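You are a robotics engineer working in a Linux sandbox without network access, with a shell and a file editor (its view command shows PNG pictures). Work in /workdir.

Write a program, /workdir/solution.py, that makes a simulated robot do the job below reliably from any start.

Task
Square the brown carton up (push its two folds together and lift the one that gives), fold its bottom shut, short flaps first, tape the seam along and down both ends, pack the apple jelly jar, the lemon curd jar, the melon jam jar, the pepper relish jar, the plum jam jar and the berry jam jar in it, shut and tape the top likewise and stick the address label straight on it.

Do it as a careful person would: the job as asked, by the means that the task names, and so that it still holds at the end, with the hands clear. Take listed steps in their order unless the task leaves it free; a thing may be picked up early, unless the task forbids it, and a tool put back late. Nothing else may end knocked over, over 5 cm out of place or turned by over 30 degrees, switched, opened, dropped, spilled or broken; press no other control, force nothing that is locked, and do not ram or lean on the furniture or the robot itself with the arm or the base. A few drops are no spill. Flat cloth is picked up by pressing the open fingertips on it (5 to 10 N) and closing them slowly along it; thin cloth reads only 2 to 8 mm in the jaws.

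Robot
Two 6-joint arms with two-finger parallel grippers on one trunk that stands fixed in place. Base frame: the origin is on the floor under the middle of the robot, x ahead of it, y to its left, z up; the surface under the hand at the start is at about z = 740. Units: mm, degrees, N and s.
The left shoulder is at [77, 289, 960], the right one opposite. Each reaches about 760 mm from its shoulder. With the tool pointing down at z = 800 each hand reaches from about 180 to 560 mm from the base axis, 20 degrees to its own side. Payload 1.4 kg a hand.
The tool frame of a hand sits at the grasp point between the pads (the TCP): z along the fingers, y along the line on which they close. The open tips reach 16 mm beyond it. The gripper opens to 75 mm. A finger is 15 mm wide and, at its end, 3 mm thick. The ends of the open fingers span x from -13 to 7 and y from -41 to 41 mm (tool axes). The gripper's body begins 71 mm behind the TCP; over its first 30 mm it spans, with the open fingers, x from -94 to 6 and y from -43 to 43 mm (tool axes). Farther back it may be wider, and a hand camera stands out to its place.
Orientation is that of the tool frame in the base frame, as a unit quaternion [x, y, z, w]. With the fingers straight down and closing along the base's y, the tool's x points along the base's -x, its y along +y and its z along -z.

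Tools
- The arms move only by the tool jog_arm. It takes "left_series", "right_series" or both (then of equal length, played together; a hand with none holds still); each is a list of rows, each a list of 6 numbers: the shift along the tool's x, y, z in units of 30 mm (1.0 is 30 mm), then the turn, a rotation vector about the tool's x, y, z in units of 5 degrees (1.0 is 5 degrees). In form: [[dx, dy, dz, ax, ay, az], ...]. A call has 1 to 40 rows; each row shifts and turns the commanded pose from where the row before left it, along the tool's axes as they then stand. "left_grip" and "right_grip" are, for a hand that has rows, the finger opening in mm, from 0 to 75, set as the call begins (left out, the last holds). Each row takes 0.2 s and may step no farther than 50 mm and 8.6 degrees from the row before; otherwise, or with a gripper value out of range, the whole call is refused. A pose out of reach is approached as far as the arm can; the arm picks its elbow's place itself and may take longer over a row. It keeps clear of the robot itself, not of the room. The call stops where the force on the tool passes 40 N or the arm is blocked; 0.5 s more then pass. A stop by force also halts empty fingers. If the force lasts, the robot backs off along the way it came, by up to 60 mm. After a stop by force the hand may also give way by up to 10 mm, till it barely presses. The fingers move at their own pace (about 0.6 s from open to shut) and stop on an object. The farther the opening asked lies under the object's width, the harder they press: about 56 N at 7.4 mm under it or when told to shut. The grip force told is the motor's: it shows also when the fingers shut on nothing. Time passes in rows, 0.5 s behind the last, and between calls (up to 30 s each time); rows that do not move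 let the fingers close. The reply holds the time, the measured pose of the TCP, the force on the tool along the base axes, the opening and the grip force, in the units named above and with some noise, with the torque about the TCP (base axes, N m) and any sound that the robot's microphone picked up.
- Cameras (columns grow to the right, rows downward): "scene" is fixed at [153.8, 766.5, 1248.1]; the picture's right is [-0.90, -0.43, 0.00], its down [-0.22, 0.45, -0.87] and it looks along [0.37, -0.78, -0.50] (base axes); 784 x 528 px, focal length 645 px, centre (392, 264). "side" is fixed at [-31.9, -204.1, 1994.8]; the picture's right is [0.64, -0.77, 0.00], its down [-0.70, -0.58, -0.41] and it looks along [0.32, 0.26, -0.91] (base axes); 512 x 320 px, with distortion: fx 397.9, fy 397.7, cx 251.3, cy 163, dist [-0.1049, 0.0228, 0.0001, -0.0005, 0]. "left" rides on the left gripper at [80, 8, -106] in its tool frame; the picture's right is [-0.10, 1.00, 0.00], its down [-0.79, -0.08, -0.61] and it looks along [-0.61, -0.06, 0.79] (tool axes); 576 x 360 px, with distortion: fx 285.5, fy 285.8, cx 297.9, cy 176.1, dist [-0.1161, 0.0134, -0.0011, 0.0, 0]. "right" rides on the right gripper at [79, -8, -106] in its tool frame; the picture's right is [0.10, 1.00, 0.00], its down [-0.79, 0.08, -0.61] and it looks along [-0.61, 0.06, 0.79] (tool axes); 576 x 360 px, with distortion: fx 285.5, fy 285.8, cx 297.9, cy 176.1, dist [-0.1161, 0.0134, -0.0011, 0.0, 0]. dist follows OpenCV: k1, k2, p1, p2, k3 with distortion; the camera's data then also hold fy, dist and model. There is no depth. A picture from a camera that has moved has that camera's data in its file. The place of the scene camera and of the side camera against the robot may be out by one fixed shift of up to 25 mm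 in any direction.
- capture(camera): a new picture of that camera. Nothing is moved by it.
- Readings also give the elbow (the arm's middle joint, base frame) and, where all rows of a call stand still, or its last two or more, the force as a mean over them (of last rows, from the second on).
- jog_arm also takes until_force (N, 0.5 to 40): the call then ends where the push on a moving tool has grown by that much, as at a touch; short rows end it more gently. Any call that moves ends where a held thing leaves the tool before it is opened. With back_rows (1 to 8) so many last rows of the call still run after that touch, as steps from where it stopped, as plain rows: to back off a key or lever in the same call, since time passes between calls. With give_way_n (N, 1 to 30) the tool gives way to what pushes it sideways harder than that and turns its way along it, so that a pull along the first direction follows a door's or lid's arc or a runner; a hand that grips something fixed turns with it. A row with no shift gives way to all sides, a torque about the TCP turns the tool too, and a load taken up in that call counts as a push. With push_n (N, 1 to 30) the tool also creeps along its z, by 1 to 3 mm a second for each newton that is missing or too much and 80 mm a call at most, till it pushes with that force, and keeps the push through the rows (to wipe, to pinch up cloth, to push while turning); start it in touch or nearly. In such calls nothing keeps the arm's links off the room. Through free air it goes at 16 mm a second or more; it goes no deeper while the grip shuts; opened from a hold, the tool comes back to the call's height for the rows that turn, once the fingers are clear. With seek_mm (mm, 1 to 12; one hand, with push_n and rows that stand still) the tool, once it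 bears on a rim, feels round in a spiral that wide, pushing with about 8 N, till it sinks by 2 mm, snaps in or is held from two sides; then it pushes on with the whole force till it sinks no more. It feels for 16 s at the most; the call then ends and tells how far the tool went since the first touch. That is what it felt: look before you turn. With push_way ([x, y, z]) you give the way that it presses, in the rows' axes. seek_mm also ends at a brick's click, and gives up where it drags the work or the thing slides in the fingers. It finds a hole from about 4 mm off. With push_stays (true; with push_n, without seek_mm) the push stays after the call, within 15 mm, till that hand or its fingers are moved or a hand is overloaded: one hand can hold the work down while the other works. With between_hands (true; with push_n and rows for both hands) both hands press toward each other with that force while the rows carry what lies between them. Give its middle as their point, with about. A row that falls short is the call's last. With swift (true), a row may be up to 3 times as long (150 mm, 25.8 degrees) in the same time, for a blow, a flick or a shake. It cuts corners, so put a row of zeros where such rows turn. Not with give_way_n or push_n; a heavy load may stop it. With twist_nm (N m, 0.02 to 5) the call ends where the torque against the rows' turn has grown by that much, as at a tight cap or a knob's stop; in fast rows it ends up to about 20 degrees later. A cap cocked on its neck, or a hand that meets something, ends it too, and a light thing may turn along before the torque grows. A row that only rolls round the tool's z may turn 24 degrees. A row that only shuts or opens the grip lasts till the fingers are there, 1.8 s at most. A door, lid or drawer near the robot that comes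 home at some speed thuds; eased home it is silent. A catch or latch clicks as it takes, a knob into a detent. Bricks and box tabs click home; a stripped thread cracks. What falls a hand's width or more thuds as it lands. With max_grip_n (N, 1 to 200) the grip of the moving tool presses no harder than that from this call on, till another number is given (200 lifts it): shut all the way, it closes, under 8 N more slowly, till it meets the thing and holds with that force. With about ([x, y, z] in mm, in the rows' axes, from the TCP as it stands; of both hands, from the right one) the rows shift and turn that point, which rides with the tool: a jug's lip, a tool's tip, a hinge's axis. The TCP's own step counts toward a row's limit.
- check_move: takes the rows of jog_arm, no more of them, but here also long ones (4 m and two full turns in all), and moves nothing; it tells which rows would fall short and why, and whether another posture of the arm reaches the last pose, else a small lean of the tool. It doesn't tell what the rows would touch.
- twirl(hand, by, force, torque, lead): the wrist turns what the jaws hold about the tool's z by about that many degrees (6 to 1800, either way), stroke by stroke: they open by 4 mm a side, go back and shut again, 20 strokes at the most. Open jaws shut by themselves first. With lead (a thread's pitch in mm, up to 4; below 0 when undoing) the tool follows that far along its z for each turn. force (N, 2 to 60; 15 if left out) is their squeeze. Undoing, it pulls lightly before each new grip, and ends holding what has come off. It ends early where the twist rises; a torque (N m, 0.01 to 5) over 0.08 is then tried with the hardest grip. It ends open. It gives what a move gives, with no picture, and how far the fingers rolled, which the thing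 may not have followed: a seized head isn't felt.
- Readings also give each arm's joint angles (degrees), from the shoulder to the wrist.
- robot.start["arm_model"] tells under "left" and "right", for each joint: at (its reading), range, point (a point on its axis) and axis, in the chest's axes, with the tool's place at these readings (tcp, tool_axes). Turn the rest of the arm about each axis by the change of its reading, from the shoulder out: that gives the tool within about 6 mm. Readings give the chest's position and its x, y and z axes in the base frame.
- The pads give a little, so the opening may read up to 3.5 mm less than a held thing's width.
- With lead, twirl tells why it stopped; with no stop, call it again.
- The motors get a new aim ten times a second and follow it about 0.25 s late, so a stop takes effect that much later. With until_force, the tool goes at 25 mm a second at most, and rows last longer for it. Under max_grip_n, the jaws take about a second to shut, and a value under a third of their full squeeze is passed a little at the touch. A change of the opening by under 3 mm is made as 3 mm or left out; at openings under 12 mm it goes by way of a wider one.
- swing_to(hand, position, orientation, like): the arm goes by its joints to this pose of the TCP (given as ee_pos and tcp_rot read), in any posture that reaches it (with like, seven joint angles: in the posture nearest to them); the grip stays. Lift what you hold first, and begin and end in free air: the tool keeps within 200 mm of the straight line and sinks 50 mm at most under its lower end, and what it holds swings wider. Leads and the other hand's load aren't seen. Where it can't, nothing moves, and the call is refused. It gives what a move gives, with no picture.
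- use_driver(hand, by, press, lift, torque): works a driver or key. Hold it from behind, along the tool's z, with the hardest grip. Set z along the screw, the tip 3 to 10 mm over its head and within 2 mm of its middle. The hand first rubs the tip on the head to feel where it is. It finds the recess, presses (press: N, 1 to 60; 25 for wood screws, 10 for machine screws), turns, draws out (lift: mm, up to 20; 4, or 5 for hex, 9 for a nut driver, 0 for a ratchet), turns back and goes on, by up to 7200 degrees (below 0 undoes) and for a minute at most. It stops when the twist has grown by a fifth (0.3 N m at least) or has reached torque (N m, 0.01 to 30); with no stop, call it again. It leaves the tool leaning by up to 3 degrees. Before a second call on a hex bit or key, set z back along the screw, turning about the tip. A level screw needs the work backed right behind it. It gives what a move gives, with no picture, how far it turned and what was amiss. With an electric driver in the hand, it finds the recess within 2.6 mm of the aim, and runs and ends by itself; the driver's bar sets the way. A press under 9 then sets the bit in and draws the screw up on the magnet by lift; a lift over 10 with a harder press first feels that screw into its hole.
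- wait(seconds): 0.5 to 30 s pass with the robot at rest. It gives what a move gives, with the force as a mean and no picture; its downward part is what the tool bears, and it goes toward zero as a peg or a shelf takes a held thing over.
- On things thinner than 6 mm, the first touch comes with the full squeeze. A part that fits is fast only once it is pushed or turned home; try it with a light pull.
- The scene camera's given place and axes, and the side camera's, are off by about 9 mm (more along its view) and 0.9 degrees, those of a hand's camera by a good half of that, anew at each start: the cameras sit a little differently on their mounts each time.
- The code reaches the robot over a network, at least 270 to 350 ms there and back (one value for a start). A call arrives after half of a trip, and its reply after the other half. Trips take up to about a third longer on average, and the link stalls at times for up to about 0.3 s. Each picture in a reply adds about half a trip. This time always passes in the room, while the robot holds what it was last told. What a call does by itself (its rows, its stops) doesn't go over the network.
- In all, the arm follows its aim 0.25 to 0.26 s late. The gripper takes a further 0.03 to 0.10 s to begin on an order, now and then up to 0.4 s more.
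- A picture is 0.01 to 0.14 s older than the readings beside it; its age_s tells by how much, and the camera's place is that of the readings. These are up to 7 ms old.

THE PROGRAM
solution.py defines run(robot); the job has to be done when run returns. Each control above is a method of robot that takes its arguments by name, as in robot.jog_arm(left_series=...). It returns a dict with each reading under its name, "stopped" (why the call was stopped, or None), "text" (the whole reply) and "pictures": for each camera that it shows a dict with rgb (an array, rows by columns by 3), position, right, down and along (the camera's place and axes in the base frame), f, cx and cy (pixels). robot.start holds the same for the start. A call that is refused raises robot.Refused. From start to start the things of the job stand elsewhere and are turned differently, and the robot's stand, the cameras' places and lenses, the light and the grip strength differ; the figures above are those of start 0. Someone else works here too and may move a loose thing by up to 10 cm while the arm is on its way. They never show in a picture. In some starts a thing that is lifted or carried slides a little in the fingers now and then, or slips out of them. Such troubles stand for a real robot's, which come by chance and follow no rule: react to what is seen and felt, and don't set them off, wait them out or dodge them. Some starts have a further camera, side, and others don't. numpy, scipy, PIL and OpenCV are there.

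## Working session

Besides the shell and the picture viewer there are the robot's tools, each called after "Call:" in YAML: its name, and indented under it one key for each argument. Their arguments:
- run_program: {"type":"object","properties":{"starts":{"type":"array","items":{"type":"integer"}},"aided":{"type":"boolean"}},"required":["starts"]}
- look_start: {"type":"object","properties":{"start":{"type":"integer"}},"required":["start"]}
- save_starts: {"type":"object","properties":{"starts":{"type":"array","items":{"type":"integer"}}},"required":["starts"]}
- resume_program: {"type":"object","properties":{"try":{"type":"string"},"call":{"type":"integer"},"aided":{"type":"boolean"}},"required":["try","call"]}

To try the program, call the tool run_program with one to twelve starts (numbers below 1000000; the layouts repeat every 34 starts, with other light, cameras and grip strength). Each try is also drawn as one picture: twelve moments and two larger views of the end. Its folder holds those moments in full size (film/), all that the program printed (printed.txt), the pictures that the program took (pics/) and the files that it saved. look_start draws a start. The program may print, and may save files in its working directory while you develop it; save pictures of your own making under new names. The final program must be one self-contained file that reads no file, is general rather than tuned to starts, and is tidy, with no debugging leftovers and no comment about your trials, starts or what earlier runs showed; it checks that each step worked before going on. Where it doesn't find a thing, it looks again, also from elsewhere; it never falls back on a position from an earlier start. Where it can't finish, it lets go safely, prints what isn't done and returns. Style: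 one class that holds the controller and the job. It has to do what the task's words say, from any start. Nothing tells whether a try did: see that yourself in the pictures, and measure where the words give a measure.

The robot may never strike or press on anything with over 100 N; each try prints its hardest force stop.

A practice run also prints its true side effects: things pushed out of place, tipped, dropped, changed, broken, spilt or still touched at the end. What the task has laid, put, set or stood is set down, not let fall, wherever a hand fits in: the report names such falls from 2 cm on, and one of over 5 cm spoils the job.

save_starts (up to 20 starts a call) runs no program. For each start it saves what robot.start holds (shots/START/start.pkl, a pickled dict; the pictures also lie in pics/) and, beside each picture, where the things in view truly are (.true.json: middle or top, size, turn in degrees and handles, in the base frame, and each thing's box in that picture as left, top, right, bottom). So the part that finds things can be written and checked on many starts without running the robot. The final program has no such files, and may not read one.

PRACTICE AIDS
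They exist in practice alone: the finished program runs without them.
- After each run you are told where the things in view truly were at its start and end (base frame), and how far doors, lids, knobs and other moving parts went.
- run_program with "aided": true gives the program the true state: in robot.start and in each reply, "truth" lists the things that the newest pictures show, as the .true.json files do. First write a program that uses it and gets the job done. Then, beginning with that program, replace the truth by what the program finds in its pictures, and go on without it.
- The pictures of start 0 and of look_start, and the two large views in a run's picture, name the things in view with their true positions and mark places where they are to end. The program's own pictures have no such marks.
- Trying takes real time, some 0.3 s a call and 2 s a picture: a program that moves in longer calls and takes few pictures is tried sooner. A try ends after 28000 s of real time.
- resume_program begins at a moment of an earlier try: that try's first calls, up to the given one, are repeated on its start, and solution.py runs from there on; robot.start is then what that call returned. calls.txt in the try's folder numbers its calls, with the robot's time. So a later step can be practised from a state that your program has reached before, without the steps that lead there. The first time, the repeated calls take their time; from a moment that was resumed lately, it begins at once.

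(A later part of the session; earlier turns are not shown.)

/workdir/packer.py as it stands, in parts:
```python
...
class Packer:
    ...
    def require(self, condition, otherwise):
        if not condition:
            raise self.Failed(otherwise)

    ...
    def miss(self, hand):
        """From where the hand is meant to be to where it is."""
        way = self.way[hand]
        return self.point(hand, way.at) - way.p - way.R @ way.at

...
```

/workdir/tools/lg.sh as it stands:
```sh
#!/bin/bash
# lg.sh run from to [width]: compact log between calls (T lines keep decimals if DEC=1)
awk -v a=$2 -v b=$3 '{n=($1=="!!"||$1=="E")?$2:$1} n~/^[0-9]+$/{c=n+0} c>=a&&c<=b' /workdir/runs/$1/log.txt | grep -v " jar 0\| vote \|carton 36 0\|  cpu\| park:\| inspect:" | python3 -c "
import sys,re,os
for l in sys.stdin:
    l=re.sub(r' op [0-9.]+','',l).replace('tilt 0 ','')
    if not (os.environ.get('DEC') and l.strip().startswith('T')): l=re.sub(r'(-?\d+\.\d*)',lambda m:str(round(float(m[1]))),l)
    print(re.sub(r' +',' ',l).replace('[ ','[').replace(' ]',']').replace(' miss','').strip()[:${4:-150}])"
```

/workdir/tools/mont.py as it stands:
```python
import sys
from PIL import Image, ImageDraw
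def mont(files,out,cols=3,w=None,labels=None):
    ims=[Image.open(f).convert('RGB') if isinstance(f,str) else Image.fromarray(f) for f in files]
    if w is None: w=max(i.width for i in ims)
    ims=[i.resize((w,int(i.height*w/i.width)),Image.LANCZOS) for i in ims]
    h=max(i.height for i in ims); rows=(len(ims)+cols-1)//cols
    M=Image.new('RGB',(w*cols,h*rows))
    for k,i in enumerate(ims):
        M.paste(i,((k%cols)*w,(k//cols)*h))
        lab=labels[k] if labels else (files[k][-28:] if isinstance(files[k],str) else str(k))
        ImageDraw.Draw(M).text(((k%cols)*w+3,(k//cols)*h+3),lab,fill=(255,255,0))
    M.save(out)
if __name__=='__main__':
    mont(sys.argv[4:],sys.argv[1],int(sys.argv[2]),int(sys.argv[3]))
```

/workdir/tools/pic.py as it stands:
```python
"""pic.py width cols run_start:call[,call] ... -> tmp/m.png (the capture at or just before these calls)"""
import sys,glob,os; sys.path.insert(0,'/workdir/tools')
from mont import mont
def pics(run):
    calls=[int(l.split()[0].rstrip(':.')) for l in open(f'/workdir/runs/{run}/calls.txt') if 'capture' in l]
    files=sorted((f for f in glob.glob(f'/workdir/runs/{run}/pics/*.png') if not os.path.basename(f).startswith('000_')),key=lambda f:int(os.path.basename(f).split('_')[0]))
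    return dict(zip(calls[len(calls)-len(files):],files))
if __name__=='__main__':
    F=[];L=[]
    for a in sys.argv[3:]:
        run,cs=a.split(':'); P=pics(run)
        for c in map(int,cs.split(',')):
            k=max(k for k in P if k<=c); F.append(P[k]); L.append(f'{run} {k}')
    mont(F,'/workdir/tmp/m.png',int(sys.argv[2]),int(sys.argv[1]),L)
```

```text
truly, at the start (base frame, mm): brown carton middle [474.0, 281.0, 742.0], turned -88.0 degrees; apple jelly jar middle [761.0, 94.0, 761.0], turned 24.0 degrees; brown carton inside top [430.0, 280.0, 818.0], turned -88.0 degrees; lemon curd jar middle [412.0, -126.0, 761.0], turned -149.0 degrees; melon jam jar middle [499.0, -52.0, 761.0], turned -175.0 degrees; pepper relish jar middle [639.0, -183.0, 761.0], turned -137.0 degrees; plum jam jar middle [592.0, -25.0, 761.0], turned -124.0 degrees; berry jam jar middle [374.0, -40.0, 761.0], turned -108.0 degrees; address label middle [733.0, -96.0, 815.0], turned -88.0 degrees; brown carton back bottom flap middle [390.0, 128.0, 751.0], turned to 0.0 degrees (shut 90.0, open 0.0); brown carton right bottom flap middle [395.0, 98.0, 744.0], turned to -0.0 degrees (shut 90.0, open 0.0); brown carton back wall middle [479.0, 131.0, 751.0], turned to 178.0 degrees (shut 90.0, open 0.0); brown carton front bottom flap middle [385.0, 278.0, 742.0], turned to 0.0 degrees (shut 90.0, open 0.0); brown carton left bottom flap middle [388.0, 308.0, 748.0], turned to 0.0 degrees (shut 90.0, open 0.0); brown carton left wall middle [473.0, 311.0, 748.0], turned to 2.0 degrees (shut 90.0, open 0.0); brown carton back top flap middle [568.0, 134.0, 751.0], turned to 0.0 degrees (shut 90.0, open 0.0)
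truly, at the end (base frame, mm): brown carton middle [474.0, 281.0, 742.0], turned -88.0 degrees; apple jelly jar middle [761.0, 94.0, 761.0], turned 24.0 degrees; brown carton inside top [430.0, 280.0, 818.0], turned -88.0 degrees; lemon curd jar middle [380.0, -669.0, 761.0], turned 141.0 degrees; melon jam jar middle [499.0, -52.0, 761.0], turned -175.0 degrees; pepper relish jar middle [639.0, -183.0, 761.0], turned -137.0 degrees; plum jam jar middle [592.0, -25.0, 761.0], turned -124.0 degrees; berry jam jar middle [374.0, -40.0, 761.0], turned -108.0 degrees; address label middle [650.0, -98.0, 884.0], turned -88.0 degrees; label feeder middle [759.0, -96.0, 777.0], turned -88.0 degrees; brown carton back top flap middle [568.0, 134.0, 751.0], turned to 0.0 degrees (shut 90.0, open 0.0); brown carton back wall middle [479.0, 131.0, 751.0], turned to 178.0 degrees (shut 90.0, open 0.0); brown carton front top flap middle [563.0, 284.0, 742.0], turned to 0.0 degrees (shut 90.0, open 0.0); brown carton right bottom flap middle [395.0, 98.0, 744.0], turned to -0.0 degrees (shut 90.0, open 0.0); brown carton back bottom flap middle [390.0, 128.0, 751.0], turned to 0.0 degrees (shut 90.0, open 0.0); brown carton left top flap middle [558.0, 314.0, 748.0], turned to 0.0 degrees (shut 90.0, open 0.0)
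truly, parts that move: brown carton back bottom flap turns from 90 (shut) to 0 (open) degrees: 0 at the start, 0 to 0 on the way, 0 at the end; brown carton right bottom flap turns from 90 (shut) to 0 (open) degrees: -0 at the start, -0 to -0 on the way, -0 at the end; brown carton back wall turns from 90 (shut) to 0 (open) degrees: 178 at the start, 178 to 178 on the way, 178 at the end; brown carton front bottom flap turns from 90 (shut) to 0 (open) degrees: 0 at the start, 0 to 0 on the way, 0 at the end; brown carton left bottom flap turns from 90 (shut) to 0 (open) degrees: 0 at the start, 0 to 0 on the way, 0 at the end; brown carton left wall turns from 90 (shut) to 0 (open) degrees: 2 at the start, 2 to 2 on the way, 2 at the end; brown carton back top flap turns from 90 (shut) to 0 (open) degrees: 0 at the start, 0 to 0 on the way, 0 at the end; brown carton left top flap turns from 90 (shut) to 0 (open) degrees: 0 at the start, 0 to 0 on the way, 0 at the end

start 12: the program ran to its end; ended at 309 s after 120 calls; force stops 0; side effects: parcel label is still touched; picture: runs/123_start12/film.png
truly, at the start (base frame, mm): apple jelly jar middle [292.0, -156.0, 761.0], turned 164.0 degrees; brown carton inside top [499.0, 113.0, 818.0], turned 166.0 degrees; lemon curd jar middle [295.0, -234.0, 761.0], turned -170.0 degrees; melon jam jar middle [410.0, -122.0, 761.0], turned 83.0 degrees; pepper relish jar middle [495.0, -101.0, 761.0], turned 97.0 degrees; plum jam jar middle [658.0, -37.0, 761.0], turned -10.0 degrees; berry jam jar middle [420.0, -225.0, 761.0], turned -60.0 degrees; address label middle [588.0, -220.0, 815.0], turned -90.0 degrees; brown carton back top flap middle [322.0, 18.0, 751.0], turned to 0.0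 degrees (shut 90.0, open 0.0); brown carton right top flap middle [294.0, 29.0, 744.0], turned to -0.0 degrees (shut 90.0, open 0.0); brown carton back wall middle [343.0, 105.0, 751.0], turned to 178.0 degrees (shut 90.0, open 0.0); brown carton right wall middle [313.0, 112.0, 744.0], turned to 2.0 degrees (shut 90.0, open 0.0); brown carton right bottom flap middle [334.0, 194.0, 744.0], turned to -0.0 degrees (shut 90.0, open 0.0); brown carton back bottom flap middle [364.0, 191.0, 751.0], turned to 0.0 degrees (shut 90.0, open 0.0); brown carton front top flap middle [468.0, -17.0, 742.0], turned to 0.0 degrees (shut 90.0, open 0.0); brown carton left top flap middle [498.0, -20.0, 748.0], turned to 0.0 degrees (shut 90.0, open 0.0)
truly, at the end (base frame, mm): apple jelly jar middle [292.0, -156.0, 761.0], turned 164.0 degrees; brown carton inside top [499.0, 113.0, 818.0], turned 166.0 degrees; lemon curd jar middle [453.0, -406.0, 761.0], turned -180.0 degrees; melon jam jar middle [410.0, -122.0, 761.0], turned 83.0 degrees; pepper relish jar middle [495.0, -101.0, 761.0], turned 97.0 degrees; plum jam jar middle [658.0, -37.0, 761.0], turned -10.0 degrees; berry jam jar middle [420.0, -225.0, 761.0], turned -60.0 degrees; address label middle [509.0, -221.0, 897.0], turned -90.0 degrees; label feeder middle [614.0, -220.0, 777.0], turned -90.0 degrees; brown carton left top flap middle [498.0, -20.0, 748.0], turned to 0.0 degrees (shut 90.0, open 0.0); brown carton front top flap middle [468.0, -17.0, 742.0], turned to 0.0 degrees (shut 90.0, open 0.0); brown carton left wall middle [518.0, 62.0, 748.0], turned to 2.0 degrees (shut 90.0, open 0.0); brown carton back top flap middle [322.0, 18.0, 751.0], turned to 0.0 degrees (shut 90.0, open 0.0); brown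 carton left bottom flap middle [538.0, 145.0, 748.0], turned to 0.0 degrees (shut 90.0, open 0.0); brown carton back wall middle [343.0, 105.0, 751.0], turned to 178.0 degrees (shut 90.0, open 0.0); brown carton front bottom flap middle [509.0, 156.0, 742.0], turned to 0.0 degrees (shut 90.0, open 0.0)
truly, parts that move: brown carton back top flap turns from 90 (shut) to 0 (open) degrees: 0 at the start, 0 to 0 on the way, 0 at the end; brown carton right top flap turns from 90 (shut) to 0 (open) degrees: -0 at the start, -0 to -0 on the way, -0 at the end; brown carton back wall turns from 90 (shut) to 0 (open) degrees: 178 at the start, 178 to 178 on the way, 178 at the end; brown carton right wall turns from 90 (shut) to 0 (open) degrees: 2 at the start, 2 to 2 on the way, 2 at the end; brown carton right bottom flap turns from 90 (shut) to 0 (open) degrees: -0 at the start, -0 to -0 on the way, -0 at the end; brown carton back bottom flap turns from 90 (shut) to 0 (open) degrees: 0 at the start, 0 to 0 on the way, 0 at the end; brown carton front top flap turns from 90 (shut) to 0 (open) degrees: 0 at the start, 0 to 0 on the way, 0 at the end; brown carton left top flap turns from 90 (shut) to 0 (open) degrees: 0 at the start, 0 to 0 on the way, 0 at the end

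start 21: the program ran to its end; ended at 323 s after 122 calls; force stops 0; side effects: parcel label is still touched; picture: runs/123_start21/film.png
truly, at the start (base frame, mm): brown carton middle [321.0, 271.0, 742.0], turned -67.0 degrees; apple jelly jar middle [234.0, -20.0, 761.0], turned 175.0 degrees; brown carton inside top [280.0, 254.0, 818.0], turned -67.0 degrees; lemon curd jar middle [243.0, -105.0, 761.0], turned -3.0 degrees; melon jam jar middle [602.0, 98.0, 761.0], turned 95.0 degrees; pepper relish jar middle [349.0, -92.0, 761.0], turned 101.0 degrees; plum jam jar middle [385.0, -13.0, 761.0], turned 91.0 degrees; berry jam jar middle [454.0, -82.0, 761.0], turned -96.0 degrees; address label middle [542.0, -65.0, 815.0], turned -86.0 degrees; brown carton back bottom flap middle [298.0, 99.0, 751.0], turned to 0.0 degrees (shut 90.0, open 0.0); brown carton front bottom flap middle [239.0, 236.0, 742.0], turned to 0.0 degrees (shut 90.0, open 0.0); brown carton back wall middle [380.0, 134.0, 751.0], turned to 178.0 degrees (shut 90.0, open 0.0); brown carton left bottom flap middle [231.0, 265.0, 748.0], turned to 0.0 degrees (shut 90.0, open 0.0); brown carton right bottom flap middle [314.0, 72.0, 744.0], turned to -0.0 degrees (shut 90.0, open 0.0); brown carton left wall middle [309.0, 299.0, 748.0], turned to 2.0 degrees (shut 90.0, open 0.0); brown carton back top flap middle [462.0, 169.0, 751.0], turned to 0.0 degrees (shut 90.0, open 0.0)
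truly, at the end (base frame, mm): brown carton middle [321.0, 271.0, 742.0], turned -67.0 degrees; apple jelly jar middle [234.0, -20.0, 761.0], turned 175.0 degrees; brown carton inside top [280.0, 254.0, 818.0], turned -67.0 degrees; lemon curd jar middle [450.0, -406.0, 761.0], turned -94.0 degrees; melon jam jar middle [602.0, 98.0, 761.0], turned 95.0 degrees; pepper relish jar middle [349.0, -92.0, 761.0], turned 101.0 degrees; plum jam jar middle [385.0, -13.0, 761.0], turned 91.0 degrees; berry jam jar middle [454.0, -82.0, 761.0], turned -96.0 degrees; address label middle [464.0, -70.0, 902.0], turned -86.0 degrees; label feeder middle [568.0, -63.0, 777.0], turned -86.0 degrees; brown carton back top flap middle [462.0, 169.0, 751.0], turned to 0.0 degrees (shut 90.0, open 0.0); brown carton back wall middle [380.0, 134.0, 751.0], turned to 178.0 degrees (shut 90.0, open 0.0); brown carton back bottom flap middle [298.0, 99.0, 751.0], turned to 0.0 degrees (shut 90.0, open 0.0); brown carton front top flap middle [402.0, 307.0, 742.0], turned to 0.0 degrees (shut 90.0, open 0.0); brown carton left top flap middle [387.0, 333.0, 748.0], turned to 0.0 degrees (shut 90.0, open 0.0); brown carton left wall middle [309.0, 299.0, 748.0], turned to 2.0 degrees (shut 90.0, open 0.0)
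truly, parts that move: brown carton back bottom flap turns from 90 (shut) to 0 (open) degrees: 0 at the start, 0 to 0 on the way, 0 at the end; brown carton front bottom flap turns from 90 (shut) to 0 (open) degrees: 0 at the start, 0 to 0 on the way, 0 at the end; brown carton back wall turns from 90 (shut) to 0 (open) degrees: 178 at the start, 178 to 178 on the way, 178 at the end; brown carton left bottom flap turns from 90 (shut) to 0 (open) degrees: 0 at the start, 0 to 0 on the way, 0 at the end; brown carton right bottom flap turns from 90 (shut) to 0 (open) degrees: -0 at the start, -0 to -0 on the way, -0 at the end; brown carton left wall turns from 90 (shut) to 0 (open) degrees: 2 at the start, 2 to 2 on the way, 2 at the end; brown carton back top flap turns from 90 (shut) to 0 (open) degrees: 0 at the start, 0 to 0 on the way, 0 at the end; brown carton left top flap turns from 90 (shut) to 0 (open) degrees: 0 at the start, 0 to 0 on the way, 0 at the end

start 23: the program ran to its end; ended at 305 s after 116 calls; force stops 0; side effects: parcel label is still touched; picture: runs/123_start23/film.png
truly, at the start (base frame, mm): brown carton middle [470.0, 207.0, 742.0], turned -81.0 degrees; apple jelly jar middle [314.0, -82.0, 761.0], turned -128.0 degrees; brown carton inside top [426.0, 200.0, 818.0], turned -81.0 degrees; lemon curd jar middle [284.0, -173.0, 761.0], turned 31.0 degrees; melon jam jar middle [397.0, -85.0, 761.0], turned -81.0 degrees; pepper relish jar middle [266.0, 100.0, 761.0], turned -178.0 degrees; plum jam jar middle [396.0, -183.0, 761.0], turned -80.0 degrees; berry jam jar middle [519.0, -74.0, 761.0], turned 129.0 degrees; address label middle [646.0, -161.0, 815.0], turned -89.0 degrees; brown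 carton front bottom flap middle [382.0, 193.0, 742.0], turned to 0.0 degrees (shut 90.0, open 0.0); brown carton left bottom flap middle [381.0, 224.0, 748.0], turned to 0.0 degrees (shut 90.0, open 0.0); brown carton back bottom flap middle [405.0, 45.0, 751.0], turned to 0.0 degrees (shut 90.0, open 0.0); brown carton left wall middle [465.0, 237.0, 748.0], turned to 2.0 degrees (shut 90.0, open 0.0); brown carton back wall middle [493.0, 59.0, 751.0], turned to 178.0 degrees (shut 90.0, open 0.0); brown carton left top flap middle [549.0, 250.0, 748.0], turned to 0.0 degrees (shut 90.0, open 0.0); brown carton front top flap middle [558.0, 221.0, 742.0], turned to 0.0 degrees (shut 90.0, open 0.0)
truly, at the end (base frame, mm): brown carton middle [470.0, 207.0, 742.0], turned -81.0 degrees; apple jelly jar middle [314.0, -82.0, 761.0], turned -128.0 degrees; brown carton inside top [426.0, 200.0, 818.0], turned -81.0 degrees; lemon curd jar middle [458.0, -408.0, 761.0], turned -29.0 degrees; melon jam jar middle [397.0, -85.0, 761.0], turned -81.0 degrees; pepper relish jar middle [266.0, 100.0, 761.0], turned -178.0 degrees; plum jam jar middle [396.0, -183.0, 761.0], turned -80.0 degrees; berry jam jar middle [519.0, -74.0, 761.0], turned 129.0 degrees; address label middle [565.0, -162.0, 893.0], turned -88.0 degrees; label feeder middle [672.0, -161.0, 777.0], turned -89.0 degrees; brown carton back top flap middle [581.0, 73.0, 751.0], turned to 0.0 degrees (shut 90.0, open 0.0); brown carton back wall middle [493.0, 59.0, 751.0], turned to 178.0 degrees (shut 90.0, open 0.0); brown carton back bottom flap middle [405.0, 45.0, 751.0], turned to 0.0 degrees (shut 90.0, open 0.0); brown carton front top flap middle [558.0, 221.0, 742.0], turned to 0.0 degrees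 (shut 90.0, open 0.0); brown carton left top flap middle [549.0, 250.0, 748.0], turned to 0.0 degrees (shut 90.0, open 0.0); brown carton left wall middle [465.0, 237.0, 748.0], turned to 2.0 degrees (shut 90.0, open 0.0)
truly, parts that move: brown carton front bottom flap turns from 90 (shut) to 0 (open) degrees: 0 at the start, 0 to 0 on the way, 0 at the end; brown carton left bottom flap turns from 90 (shut) to 0 (open) degrees: 0 at the start, 0 to 0 on the way, 0 at the end; brown carton back bottom flap turns from 90 (shut) to 0 (open) degrees: 0 at the start, 0 to 0 on the way, 0 at the end; brown carton left wall turns from 90 (shut) to 0 (open) degrees: 2 at the start, 2 to 2 on the way, 2 at the end; brown carton back wall turns from 90 (shut) to 0 (open) degrees: 178 at the start, 178 to 178 on the way, 178 at the end; brown carton left top flap turns from 90 (shut) to 0 (open) degrees: 0 at the start, 0 to 0 on the way, 0 at the end; brown carton front top flap turns from 90 (shut) to 0 (open) degrees: 0 at the start, 0 to 0 on the way, 0 at the end; brown carton back top flap turns from 90 (shut) to 0 (open) degrees: 0 at the start, 0 to 0 on the way, 0 at the end

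start 32: the program ran to its end; ended at 311 s after 123 calls; force stops 0; side effects: parcel label is still touched; lemon curd jar was let fall 5 cm into its place; picture: runs/123_start32/film.png
truly, at the start (base frame, mm): brown carton middle [430.0, 130.0, 742.0], turned -90.0 degrees; apple jelly jar middle [306.0, -186.0, 761.0], turned 158.0 degrees; brown carton inside top [385.0, 130.0, 818.0], turned -90.0 degrees; lemon curd jar middle [319.0, -269.0, 761.0], turned -83.0 degrees; melon jam jar middle [392.0, -155.0, 761.0], turned -70.0 degrees; pepper relish jar middle [397.0, -278.0, 761.0], turned -94.0 degrees; plum jam jar middle [628.0, -108.0, 761.0], turned -178.0 degrees; berry jam jar middle [265.0, -74.0, 761.0], turned 1.0 degrees; address label middle [510.0, -253.0, 815.0], turned -70.0 degrees; brown carton back bottom flap middle [341.0, -20.0, 751.0], turned to 0.0 degrees (shut 90.0, open 0.0); brown carton front bottom flap middle [341.0, 130.0, 742.0], turned to 0.0 degrees (shut 90.0, open 0.0); brown carton right bottom flap middle [345.0, -50.0, 744.0], turned to -0.0 degrees (shut 90.0, open 0.0); brown carton left bottom flap middle [345.0, 160.0, 748.0], turned to 0.0 degrees (shut 90.0, open 0.0); brown carton back wall middle [430.0, -20.0, 751.0], turned to 178.0 degrees (shut 90.0, open 0.0); brown carton left wall middle [430.0, 160.0, 748.0], turned to 2.0 degrees (shut 90.0, open 0.0); label feeder middle [535.0, -244.0, 777.0], turned -70.0 degrees
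truly, at the end (base frame, mm): brown carton middle [430.0, 130.0, 742.0], turned -90.0 degrees; apple jelly jar middle [306.0, -186.0, 761.0], turned 158.0 degrees; brown carton inside top [385.0, 130.0, 818.0], turned -90.0 degrees; lemon curd jar middle [352.0, -256.0, 761.0], turned -78.0 degrees; melon jam jar middle [392.0, -155.0, 761.0], turned -70.0 degrees; pepper relish jar middle [399.0, -278.0, 761.0], turned -94.0 degrees; plum jam jar middle [628.0, -108.0, 761.0], turned -178.0 degrees; berry jam jar middle [265.0, -74.0, 761.0], turned 1.0 degrees; address label middle [437.0, -280.0, 905.0], turned -70.0 degrees; brown carton back wall middle [430.0, -20.0, 751.0], turned to 178.0 degrees (shut 90.0, open 0.0); label feeder middle [535.0, -244.0, 777.0], turned -70.0 degrees; brown carton back top flap middle [519.0, -20.0, 751.0], turned to 0.0 degrees (shut 90.0, open 0.0); brown carton back bottom flap middle [341.0, -20.0, 751.0], turned to 0.0 degrees (shut 90.0, open 0.0); brown carton front top flap middle [519.0, 130.0, 742.0], turned to 0.0 degrees (shut 90.0, open 0.0); brown carton left wall middle [430.0, 160.0, 748.0], turned to 2.0 degrees (shut 90.0, open 0.0); brown carton front bottom flap middle [341.0, 130.0, 742.0], turned to 0.0 degrees (shut 90.0, open 0.0)
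truly, parts that move: brown carton back bottom flap turns from 90 (shut) to 0 (open) degrees: 0 at the start, 0 to 0 on the way, 0 at the end; brown carton front bottom flap turns from 90 (shut) to 0 (open) degrees: 0 at the start, 0 to 0 on the way, 0 at the end; brown carton right bottom flap turns from 90 (shut) to 0 (open) degrees: -0 at the start, -0 to -0 on the way, -0 at the end; brown carton left bottom flap turns from 90 (shut) to 0 (open) degrees: 0 at the start, 0 to 0 on the way, 0 at the end; brown carton back wall turns from 90 (shut) to 0 (open) degrees: 178 at the start, 178 to 178 on the way, 178 at the end; brown carton left wall turns from 90 (shut) to 0 (open) degrees: 2 at the start, 2 to 2 on the way, 2 at the end; brown carton back top flap turns from 90 (shut) to 0 (open) degrees: 0 at the start, 0 to 0 on the way, 0 at the end; brown carton left top flap turns from 90 (shut) to 0 (open) degrees: 0 at the start, 0 to 0 on the way, 0 at the end

start 24: the program ran to its end; ended at 303 s after 118 calls; force stops 0; side effects: parcel label is still touched; picture: runs/123_start24/film.png
truly, at the start (base frame, mm): brown carton middle [530.0, 280.0, 742.0], turned -90.0 degrees; apple jelly jar middle [389.0, -29.0, 761.0], turned 45.0 degrees; brown carton inside top [485.0, 280.0, 818.0], turned -90.0 degrees; lemon curd jar middle [367.0, -136.0, 761.0], turned -13.0 degrees; melon jam jar middle [711.0, 84.0, 761.0], turned -176.0 degrees; pepper relish jar middle [497.0, -115.0, 761.0], turned -99.0 degrees; plum jam jar middle [565.0, -9.0, 761.0], turned -1.0 degrees; berry jam jar middle [604.0, -104.0, 761.0], turned -148.0 degrees; address label middle [700.0, -110.0, 815.0], turned -90.0 degrees; brown carton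 back bottom flap middle [441.0, 130.0, 751.0], turned to 0.0 degrees (shut 90.0, open 0.0); brown carton right bottom flap middle [445.0, 100.0, 744.0], turned to -0.0 degrees (shut 90.0, open 0.0); brown carton front bottom flap middle [441.0, 280.0, 742.0], turned to 0.0 degrees (shut 90.0, open 0.0); brown carton back wall middle [530.0, 130.0, 751.0], turned to 178.0 degrees (shut 90.0, open 0.0); brown carton left bottom flap middle [445.0, 310.0, 748.0], turned to 0.0 degrees (shut 90.0, open 0.0); brown carton left wall middle [530.0, 310.0, 748.0], turned to 2.0 degrees (shut 90.0, open 0.0)
truly, at the end (base frame, mm): brown carton middle [530.0, 280.0, 742.0], turned -90.0 degrees; apple jelly jar middle [389.0, -29.0, 761.0], turned 45.0 degrees; brown carton inside top [485.0, 280.0, 818.0], turned -90.0 degrees; lemon curd jar middle [376.0, -664.0, 761.0], turned -13.0 degrees; melon jam jar middle [711.0, 84.0, 761.0], turned -176.0 degrees; pepper relish jar middle [497.0, -115.0, 761.0], turned -99.0 degrees; plum jam jar middle [565.0, -9.0, 761.0], turned -1.0 degrees; berry jam jar middle [604.0, -104.0, 761.0], turned -148.0 degrees; address label middle [635.0, -107.0, 846.0], turned -89.0 degrees; label feeder middle [726.0, -110.0, 777.0], turned -90.0 degrees; brown carton back wall middle [530.0, 130.0, 751.0], turned to 178.0 degrees (shut 90.0, open 0.0); brown carton back top flap middle [619.0, 130.0, 751.0], turned to 0.0 degrees (shut 90.0, open 0.0); brown carton back bottom flap middle [441.0, 130.0, 751.0], turned to 0.0 degrees (shut 90.0, open 0.0); brown carton front top flap middle [619.0, 280.0, 742.0], turned to 0.0 degrees (shut 90.0, open 0.0); brown carton front bottom flap middle [441.0, 280.0, 742.0], turned to 0.0 degrees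 (shut 90.0, open 0.0); brown carton left wall middle [530.0, 310.0, 748.0], turned to 2.0 degrees (shut 90.0, open 0.0)
truly, parts that move: brown carton back bottom flap turns from 90 (shut) to 0 (open) degrees: 0 at the start, 0 to 0 on the way, 0 at the end; brown carton right bottom flap turns from 90 (shut) to 0 (open) degrees: -0 at the start, -0 to -0 on the way, -0 at the end; brown carton front bottom flap turns from 90 (shut) to 0 (open) degrees: 0 at the start, 0 to 0 on the way, 0 at the end; brown carton back wall turns from 90 (shut) to 0 (open) degrees: 178 at the start, 178 to 178 on the way, 178 at the end; brown carton left bottom flap turns from 90 (shut) to 0 (open) degrees: 0 at the start, 0 to 0 on the way, 0 at the end; brown carton left wall turns from 90 (shut) to 0 (open) degrees: 2 at the start, 2 to 2 on the way, 2 at the end; brown carton left top flap turns from 90 (shut) to 0 (open) degrees: 0 at the start, 0 to 0 on the way, 0 at the end; brown carton back top flap turns from 90 (shut) to 0 (open) degrees: 0 at the start, 0 to 0 on the way, 0 at the end
```

```bash
cd /workdir; for n in 0 3 9 24 2; do echo "## $n"; grep -A99 "inject" runs/123_start$n/log.txt | grep "inject\|  L \|locate\|FAIL\|take r" | sed 's/  */ /g' | cut -c1-150; done; grep "FAIL\|clear\|!!" runs/123_*/log.txt | cut -c1-200; tools/lg.sh 123_start32 78 100
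```

```text
## 0
inject [-6. 0. -4.]
 104 locate label 24 True [ 544.6 -157.4 0. ] moved [-2.6 0.2 -0.3] err [-2.7 0.7 -0.1]
 L start (array([ 547.3, -158.1, 815. ]), [76.0, 114.0, 0.0], -90.0, 0) tip [ 445.5 -158.3 868.7] op 55.4 F [0.6, -0.3, 1.8]
 L (array([ 547.3, -158.1, 815. ]), [76.0, 114.0, 0.0], -90.0, 0) tip [ 469.6 -154. 818.4] op 35.6 F [-0.7, -0.1, 2.6]
 L (array([ 547.3, -158.1, 815. ]), [76.0, 114.0, 0.0], -90.0, 0) tip [ 458.9 -160.9 811.7] op 35.6 F [1.6, 0.5, -2.6]
 L (array([ 547.3, -158.1, 815. ]), [76.0, 114.0, 0.0], -90.0, 0) tip [ 466.8 -156.8 818. ] op 35.6 F [-0.7, -1.0, -2.0]
 L (array([ 547.3, -158.1, 815. ]), [76.0, 114.0, 0.0], -90.0, 0) tip [ 500. -156.8 821.1] op 35.6 F [-2.7, 0.3, 2.7]
 L (array([ 547.3, -158.1, 815. ]), [76.0, 114.0, 0.0], -90.0, 0) tip [ 494.6 -158.7 812.2] op 35.6 F [0.0, 0.5, 1.6]
 L (array([ 547.3, -158.1, 815. ]), [76.0, 114.0, 0.0], -90.0, 0) tip [ 499.1 -158.2 816.5] op 35.6 F [-1.3, 0.1, 0.4]
 L (array([ 550.3, -157.1, 822. ]), [76.0, 114.0, 0.0], -90.0, 1) tip [ 502.7 -157.1 825.7] op 0.3 F [-0.7, 0.0, -0.5]
 L (array([ 550.3, -157.1, 822. ]), [76.0, 114.0, 0.0], -90.0, 0) tip [ 502.7 -157.1 825.4] op 0.3 F [-1.2, 0.2, -0.7]
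 121 take right address label 0.3 miss [6.1 0.3 9.4]
 L (array([ 466.3, -158.3, 896. ]), [76.0, 114.0, 0.0], -90.0, 44) tip [ 432. -157.3 930.5] op 0.3 F [0.2, 0.1, -2.8]
## 3
inject [-6. 0. 4.]
 99 locate label 24 True [671.7 -94.9 3.6] moved [-2.6 -1. -0.1] err [-3.4 -0.4 0.1]
 L start (array([675.1, -94.6, 815. ]), [76.0, 114.0, 0.0], -86.0, 0) tip [ 571.5 -100.2 869.1] op 56.6 F [-3.4, -1.3, 1.5]
 L (array([675.1, -94.6, 815. ]), [76.0, 114.0, 0.0], -86.0, 0) tip [591. -97.6 826.5] op 36.5 F [-2.4, -1.3, 4.0]
 L (array([675.1, -94.6, 815. ]), [76.0, 114.0, 0.0], -86.0, 0) tip [588.7 -98.9 822.2] op 36.5 F [1.4, -0.3, 2.8]
 L (array([675.1, -94.6, 815. ]), [76.0, 114.0, 0.0], -86.0, 0) tip [ 590.9 -100.4 821.5] op 36.5 F [-1.6, -1.0, -1.1]
 L (array([675.1, -94.6, 815. ]), [76.0, 114.0, 0.0], -86.0, 0) tip [627.1 -98.6 828.8] op 36.5 F [-3.7, -0.7, 2.8]
 L (array([675.1, -94.6, 815. ]), [76.0, 114.0, 0.0], -86.0, 0) tip [623.7 -99.8 820.2] op 36.5 F [1.1, 0.2, 2.3]
 L (array([675.1, -94.6, 815. ]), [76.0, 114.0, 0.0], -86.0, 0) tip [622.6 -99. 820.5] op 36.5 F [3.1, -0.3, -1.0]
 L (array([675.1, -94.6, 820. ]), [76.0, 114.0, 0.0], -86.0, 0) tip [623. -98.8 822.5] op 0.4 F [1.6, 0.3, -0.5]
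 L (array([675.1, -94.6, 820. ]), [76.0, 114.0, 0.0], -86.0, 0) tip [622.9 -98.8 822.7] op 0.4 F [2.9, 0.2, 0.6]
 116 take right address label 0.4 miss [-0.9 -0.8 -1.3]
 L (array([ 597. , -104.8, 844. ]), [76.0, 114.0, 0.0], -85.0, 30) tip [ 551.5 -107.1 869.3] op 0.4 F [-0.4, -1.4, -5.2]
## 9
inject [-6. 0. -4.]
 100 locate label 24 True [739.1 -96.1 1.9] moved [-2.3 -0.6 -0.1] err [-2.6 -0.3 -0.2]
 L start (array([741.7, -95.8, 815. ]), [76.0, 114.0, 0.0], -88.0, 0) tip [639.7 -99.4 869.5] op 56.6 F [-5.2, -1.8, 2.4]
 L (array([741.7, -95.8, 815. ]), [76.0, 114.0, 0.0], -88.0, 0) tip [659.2 -98.5 817.8] op 36.7 F [-3.1, -1.2, 3.0]
 L (array([741.7, -95.8, 815. ]), [76.0, 114.0, 0.0], -88.0, 0) tip [659. -98.4 818.2] op 36.7 F [1.0, -0.7, 1.5]
 L (array([741.7, -95.8, 815. ]), [76.0, 114.0, 0.0], -88.0, 0) tip [692.5 -98. 819.5] op 36.7 F [-4.2, -0.8, 2.3]
 L (array([741.7, -95.8, 815. ]), [76.0, 114.0, 0.0], -88.0, 0) tip [691.2 -98.4 814.4] op 36.7 F [0.1, -0.4, 2.5]
 L (array([741.7, -95.8, 819. ]), [76.0, 114.0, 0.0], -88.0, 0) tip [692.5 -98.4 821.3] op 0.0 F [-1.5, 1.4, 4.1]
 L (array([741.7, -95.8, 819. ]), [76.0, 114.0, 0.0], -88.0, 0) tip [692.5 -98.4 821.4] op 0.0 F [-2.0, -0.3, 3.1]
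 113 take right address label 0.0 miss [ 1.4 -0.7 5.4]
 L (array([658.7, -97.9, 883. ]), [76.0, 114.0, 0.0], -88.0, 45) tip [624.3 -98.8 919.4] op 0.0 F [-0.3, -1.0, -3.4]
## 24
inject [6. 0. 4.]
 97 locate label 24 True [ 698.9 -109.5 0.1] moved [-3.4 0.3 -0.1] err [-2.7 0.6 0.1]
 L start (array([ 701.5, -110.1, 815. ]), [76.0, 114.0, 0.0], -90.0, 0) tip [ 599.4 -109.6 869.3] op 55.7 F [0.4, -0.4, 1.2]
 L (array([ 701.5, -110.1, 815. ]), [76.0, 114.0, 0.0], -90.0, 0) tip [ 632.5 -112.3 826.2] op 35.6 F [-3.7, -0.9, 2.0]
 L (array([ 701.5, -110.1, 815. ]), [76.0, 114.0, 0.0], -90.0, 0) tip [ 630.8 -112.3 825.9] op 35.6 F [1.2, 0.1, 2.1]
 L (array([ 701.5, -110.1, 815. ]), [76.0, 114.0, 0.0], -90.0, 0) tip [ 629.7 -110.2 824.3] op 35.6 F [0.8, -0.9, 1.9]
 L (array([ 701.5, -110.1, 815. ]), [76.0, 114.0, 0.0], -90.0, 0) tip [ 664. -107.4 829.4] op 35.6 F [-4.4, -1.5, 3.3]
 L (array([ 701.5, -110.1, 815. ]), [76.0, 114.0, 0.0], -90.0, 0) tip [ 662.2 -109.6 818.7] op 35.6 F [-0.1, -0.2, 1.2]
 L (array([ 701.5, -110.1, 815. ]), [76.0, 114.0, 0.0], -90.0, 0) tip [ 662.2 -111.4 818.4] op 35.6 F [2.8, 0.3, -3.2]
 L (array([ 701.5, -110.1, 820. ]), [76.0, 114.0, 0.0], -90.0, 0) tip [ 662.6 -111.5 820.6] op 0.2 F [2.6, 2.0, -0.3]
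 L (array([ 701.5, -110.1, 820. ]), [76.0, 114.0, 0.0], -90.0, 1) tip [ 662.6 -111.5 820.8] op 0.2 F [3.1, 0.9, 0.4]
 114 take right address label 0.2 miss [-0.2 -1.8 -3.2]
 L (array([ 636.5, -107.1, 846. ]), [76.0, 114.0, 0.0], -89.0, 35) tip [ 605.7 -107.9 870. ] op 0.2 F [0.3, 0.1, -2.9]
## 2
inject [ 6. 0. -4.]
 97 locate label 24 True [ 598.6 -119. 4.4] moved [-2.8 -0.4 -0.1] err [-2.9 -0.5 0.2]
 L start (array([ 601.5, -118.6, 815. ]), [76.0, 114.0, 0.0], -86.0, 0) tip [ 499.2 -127.4 868.6] op 56.2 F [1.1, -1.2, 3.1]
 L (array([ 601.5, -118.6, 815. ]), [76.0, 114.0, 0.0], -86.0, 0) tip [ 532.5 -123.2 816.5] op 36.0 F [-2.6, -0.2, 2.8]
 L (array([ 601.5, -118.6, 815. ]), [76.0, 114.0, 0.0], -86.0, 0) tip [ 526.4 -126.2 811.2] op 36.0 F [1.0, 1.4, -1.7]
 L (array([ 601.5, -118.6, 815. ]), [76.0, 114.0, 0.0], -86.0, 0) tip [ 531.8 -125. 815.2] op 36.0 F [-1.0, -1.3, -3.0]
 L (array([ 601.5, -118.6, 815. ]), [76.0, 114.0, 0.0], -86.0, 0) tip [ 565.3 -119.4 821.9] op 36.0 F [-2.7, -0.8, 3.4]
 L (array([ 601.5, -118.6, 815. ]), [76.0, 114.0, 0.0], -86.0, 0) tip [ 561.9 -122.3 812.6] op 36.0 F [0.9, 1.1, 2.4]
 L (array([ 601.5, -118.6, 815. ]), [76.0, 114.0, 0.0], -86.0, 0) tip [ 560.1 -124.4 809.8] op 36.0 F [1.2, 0.8, -1.6]
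 L (array([ 601.5, -118.6, 815. ]), [76.0, 114.0, 0.0], -86.0, 0) tip [ 565.5 -123.3 817.3] op 36.0 F [-0.9, -0.1, -0.5]
 L (array([ 601.5, -118.6, 820. ]), [76.0, 114.0, 0.0], -86.0, 0) tip [ 566.7 -122.3 820.5] op 0.4 F [-2.3, -1.4, 0.0]
 L (array([ 601.5, -118.6, 820. ]), [76.0, 114.0, 0.0], -86.0, 0) tip [ 566.7 -122.3 820.5] op 0.4 F [-2.2, -1.6, -0.1]
 116 take right address label 0.4 miss [ 4. -0.5 4.5]
 L (array([ 522.5, -122.8, 901. ]), [76.0, 114.0, 0.0], -85.0, 44) tip [ 499.8 -124.8 929.1] op 0.4 F [0.6, -1.0, -2.8]
runs/123_start0/log.txt:       92 clear_table:1654 r [ 453.5 -414.9  807.4] miss [ 5.5 -4.9  7.4] op 49.5
runs/123_start0/log.txt:       96 clear_table:1658 r [ 446.2 -420.4  852.9] miss [ 1.7 -0.7 -0.7] op 63.7
runs/123_start1/log.txt:       84 clear_table:1654 r [ 452.3 -413.1  806.4] miss [ 4.3 -3.1  6.4] op 49.5
runs/123_start1/log.txt:       88 clear_table:1658 r [ 444.3 -418.7  852.6] miss [-0.2  1.1 -1.1] op 63.6
runs/123_start12/log.txt:       86 clear_table:1654 r [ 450.5 -413.   806.4] miss [ 2.5 -3.   6.4] op 49.8
runs/123_start12/log.txt:       90 clear_table:1658 r [ 444.7 -415.6  853.4] miss [ 1.2 -0.3 -1. ] op 63.8
runs/123_start2/log.txt:       85 clear_table:1654 r [ 454.3 -411.6  806.2] miss [ 0.7 -1.6  6.2] op 50.0
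runs/123_start2/log.txt:       89 clear_table:1658 r [ 452.5 -403.9  852.2] miss [ 0.2 -0.7 -2.2] op 64.1
runs/123_start21/log.txt:       88 clear_table:1654 r [ 454.1 -410.1  805.5] miss [ 6.1 -0.1  5.5] op 50.0
runs/123_start21/log.txt:       92 clear_table:1658 r [ 428.9 -426.   844.3] miss [ 0.6  0.6 -1.3] op 64.0
runs/123_start23/log.txt:       87 clear_table:1654 r [ 458.9 -411.1  804.3] miss [ 1.6 -1.1  4.3] op 49.8
runs/123_start23/log.txt:       91 clear_table:1658 r [ 450.3 -413.2  851.2] miss [-0.5 -0.9 -3.2] op 63.7
runs/123_start24/log.txt:       85 clear_table:1654 r [ 383.  -670.   809.7] miss [-0.1 -8.   9.7] op 49.7
runs/123_start24/log.txt:       89 clear_table:1658 r [ 373.1 -657.   850.3] miss [-5.5 -0.4 -4.1] op 63.7
runs/123_start24/log.txt:   !! 115  ['right hand out of reach, approached as far as the arm can: row 20 (row 20: the arm would meet the other arm; short by 5.0 mm and 1.0 degrees)']
runs/123_start3/log.txt:       86 clear_table:1654 r [ 349.5 -665.1  808.4] miss [-0.1 -3.1  8.4] op 49.6
runs/123_start3/log.txt:       90 clear_table:1658 r [ 345.7 -658.2  849.5] miss [ 0.6 -1.6 -4.9] op 63.6
runs/123_start3/log.txt:   !! 117  ['right hand out of reach, approached as far as the arm can: row 24 (row 24: the arm would meet the other arm; short by 5.0 mm and 1.0 degrees)']
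runs/123_start32/log.txt:   !! 86 stopped in row 6 (right hand): the held thing left the tool; the commanded pose is now the measured one []
runs/123_start32/log.txt:clear stopped in row 6 (right hand): the held thing left the tool; the commanded pose is now the measured one
runs/123_start4/log.txt:       83 clear_table:1654 r [ 418.6 -579.9  805.5] miss [-1.4 -1.9  5.5] op 50.2
runs/123_start4/log.txt:       87 clear_table:1658 r [ 412.3 -573.3  848.4] miss [-2.4  0.3 -6. ] op 64.0
runs/123_start6/log.txt:       93 clear_table:1654 r [ 413.  -583.8  807.4] miss [ 3.3 -5.8  7.4] op 49.9
runs/123_start6/log.txt:       97 clear_table:1658 r [ 401.9 -575.2  850.3] miss [-2.5 -1.7 -4. ] op 63.8
runs/123_start9/log.txt:       86 clear_table:1654 r [ 387.9 -666.2  810. ] miss [-7.1 -4.2 10. ] op 49.5
runs/123_start9/log.txt:       91 clear_table:1658 r [ 383.9 -660.1  850. ] miss [-6.6 -3.4 -4.4] op 63.6
78 approach:1487 r [320 -256 853] [-2 0 -1]
79 locate lemon curd 24 True [324 -262 0] moved [-2 -1 0] err [-1 0 0]
80 pick_jar:1608 r [319 -259 806] [-3 0 -2]
81 pick_jar:1608 r [323 -260 809] [1 0 1]
82 pick_jar:1609 r [322 -260 774] [-2 2 -1]
83 pick_jar:1609 r [325 -262 776] [1 0 1]
84 take:1526 r [325 -262 776] [1 -1 1]
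84 take right lemon curd 50 [1 -1 0]
85 pick_jar:1612 r [326 -262 802] [2 -1 2]
!! 86 stopped in row 6 (right hand): the held thing left the tool; the commanded pose is now the measured one []
clear stopped in row 6 (right hand): the held thing left the tool; the commanded pose is now the measured one
89 put_back:2227 r [330 -265 881] [2 0 2]
90 release:1533 l [390 358 1175] [0 0 0]
91 release:1533 r [332 -264 883] [4 0 3]
92 withdraw:2240 r [320 -259 959] [-2 -1 0]
inject [0 0 4]
100 approach:1487 r [418 -277 865] [-4 1 -5]
```

```bash
cd /workdir; for r in runs/05[5-9]_start0 runs/06[0-3]_start0 runs/10[3-7]_start0; do echo $r $(ls $r/pics | grep "left.png" | tr '\n' ' ' | tail -c 100); done; ls runs/122_start26/film runs/122_start26/pics | tail -32 | tr '\n' ' '; grep -n "def red_tone" -A6 src/36_vision.py; grep -n "def tone_at" -A12 src/36_vision.py
```

```text
runs/055_start0 334_left.png 339_left.png 347_left.png 349_left.png
runs/056_start0 360_left.png
runs/057_start0 401_left.png 404_left.png 407_left.png 410_left.png 413_left.png 426_left.png 430_left.png
runs/058_start0
runs/059_start0
runs/060_start0 000_left.png
runs/061_start0 000_left.png
runs/062_start0 000_left.png
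runs/063_start0
runs/103_start0
runs/104_start0 463_left.png
runs/105_start0 486_left.png
runs/106_start0 000_left.png
runs/107_start0
242_scene.json 242_scene.png 248_left.json 248_left.png 263_left.json 263_left.png 278_left.json 278_left.png 295_scene.json 295_scene.png 300_right.json 300_right.png 301_scene.json 301_scene.png 316_right.json 316_right.png 317_scene.json 317_scene.png 318_scene.json 318_scene.png 322_left.json 322_left.png 328_left.json 328_left.png 335_scene.json 335_scene.png 340_scene.json 340_scene.png 345_scene.json 345_scene.png 350_scene.json 350_scene.png 87:def red_tone(rgb):
88-    r, g, b = log_colours(rgb)
89-    return ramp(r - g - np.maximum(g - b, 0), 0.08, 0.3)
90-
91-
92-def green_tone(rgb):
93-    r, g, b = log_colours(rgb)
97:def tone_at(view, tone, pixels):
98-    if tone not in view.tones:
99-        view.tones[tone] = np.uint8(tone(view.rgb) * 255)
100-    return sample(view.tones[tone], pixels) / np.float32(255)
101-
102-
103-def outline(shape, view):
104-    """The points of a shape that make its outline in a view, and their outward directions."""
105-    if not shape.blocks:
106-        index, outward = np.arange(len(shape.points)), np.cross(shape.along, Z)
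107-        return index, outward
108-    index = np.tile(np.arange(len(shape.points)), 2)
109-    outward = np.cross(shape.along, unit(shape.points - view.p))
```

```bash
cd /workdir; python - <<'E'
import sys; sys.path.insert(0,'tools')
from mont import mont
F=['runs/055_start0/pics/347_left.png','runs/055_start0/pics/349_left.png','runs/057_start0/pics/401_left.png','runs/105_start0/pics/486_left.png']
mont(F,'tmp/m.png',2,500,[f[5:] for f in F])
E
```

```text
(no output)
```

View /workdir/tmp/m.png

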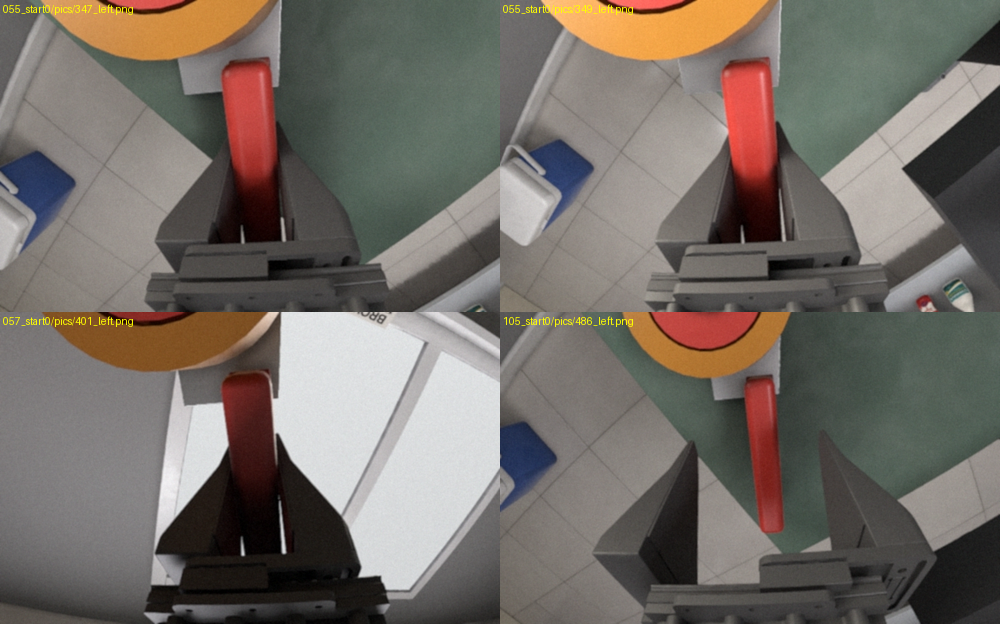

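```bash
cd /workdir; python - <<'E'
import sys; sys.path.insert(0,'tools'); from sub import *
sub('40','''            for distance, angle in re.findall(r"short by (\\S+) mm and (\\S+) degrees", self.reading["text"]):
                self.require(float(distance) < 22 and float(angle) < 7, "a place was out of reach")
''','''        if "out of reach" in self.reading["text"]:
            self.require(all(np.linalg.norm(self.miss(h)) < 28 for h in aims), "a place was out of reach")
''')
E
tools/lg.sh 122_start21 573 700 150 | grep -v "settle\|travel\|pick_jar\|set_down\|release\|take:\|pack:\|approach:" | cut -c1-130 | head -70; grep "carton 36\|carton 120" runs/122_start21/log.txt | awk '$1>585 && $1<620'
```

```text
E 578 track [420 3 819] yaw -3 corner 86 [92 90 99 95]
T track [421 6 819] yaw -2 corner 87 fb=90 ft=-1 lb=90 lt=0 rt=1
579 quarter_turn:2114 l [409 130 822] [5 2 3]
581 quarter_turn:2114 r [387 -122 818] [-6 -1 -1]
582 quarter_turn:2115 l [407 129 822] [3 0 3] r [398 -121 822] [6 0 3]
583 quarter_turn:2115 l [403 129 817] [-1 0 -2] r [385 -121 813] [-8 0 -6]
584 quarter_turn:2116 l [404 112 825] [1 -1 6] r [383 -104 817] [-10 2 -2]
586 quarter_turn:2117 l [395 89 832] [15 -1 20] r [388 -126 830] [8 4 17]
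587 quarter_turn:2119 l [388 106 816] [8 1 3] r [382 -144 813] [2 0 0]
T end [392 -18 823] yaw -2 tilt 30 corner 87 bb=89 lb=90 lt=0 rt=1
MARK 12 call 589 t 1572
== 12 pack the jars
594 carton 120 0
598 carton 120 0
602 carton 120 0
E 602 track [380 -20 794] yaw 0 corner 90 [0 0 0 0]
T track [371 -48 832] yaw 0 tilt 43 corner 87 bt=1 fb=90 ft=2 lt=0 rt=1
602 TROUBLE pack the jars cannot make out how the carton stands
T trouble [371 -48 832] yaw 0 tilt 43 corner 87 bt=1 fb=90 ft=2 lt=0 rt=1
608 withdraw:2215 r [292 -45 1036] [-1 -1 0]
== 12 pack the jars
E 615 track [401 -16 794] yaw -2 corner 92 [0 1 4 2]
T track [401 -19 794] yaw -3 tilt 1 corner 87 bt=1 ft=1 lt=0 rb=90 rt=1
618 locate lemon curd 24 True [446 -410 0] moved [0 -1 0] err [0 -1 0]
623 take right lemon curd 50 [-1 0 -1]
E 639 track [398 -15 794] yaw -4 corner 92 [-2 3 0 5]
T track [395 -13 794] yaw -5 tilt 1 corner 87 bt=1 ft=1 lt=-2 rt=1
J lem[-66 -23 -23]
642 locate apple jelly 24 True [363 -494 0] moved [2 2 0] err [3 0 0]
648 take right apple jelly 50 [-2 2 -3]
E 665 track [396 -12 794] yaw -7 corner 92 [-1 4 0 5]
T track [394 -9 794] yaw -8 tilt 1 corner 87 bt=1 ft=1 lt=-2 rt=1
J lem[-67 -43 -24] app[-70 29 -24]
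667 nip:1863 r [304 -101 930] [-4 -3 -8]
668 nip:1863 r [306 -98 936] [-1 1 -2]
669 nip:1863 r [306 -98 939] [-2 0 1]
670 nip:1864 r [308 -77 898] [-2 -3 -3]
671 take right carton's flap 3 [-2 -2 -3]
672 tow:1707 r [309 -85 899] [3 -5 -2]
673 tow:1707 r [309 -85 898] [2 -4 -3]
674 tow:1707 r [303 -83 898] [-3 -2 -3]
676 shift:1724 r [301 -105 944] [-4 3 1]
E 681 track [384 -11 794] yaw -1 corner 91 [-3 4 0 4]
T track [383 -8 794] yaw -2 tilt 1 corner 87 bt=0 ft=1 lt=-2 rt=1
J lem[-67 -42 -24] app[-70 30 -24]
685 locate pepper relish 24 True [283 -577 0] moved [-1 1 0] err [1 -2 0]
688 take right pepper relish 50 [0 0 -2]
   594 carton 36 0.3
   594 carton 120 0.29
   598 carton 36 0.23
   598 carton 120 0.22
   602 carton 36 0.13
   602 carton 120 0.12
   615 carton 36 0.56
```

```bash
cd /workdir; python tools/pic.py 400 3 122_start21:592,593,597,601,603,611
```

```text
(no output)
```

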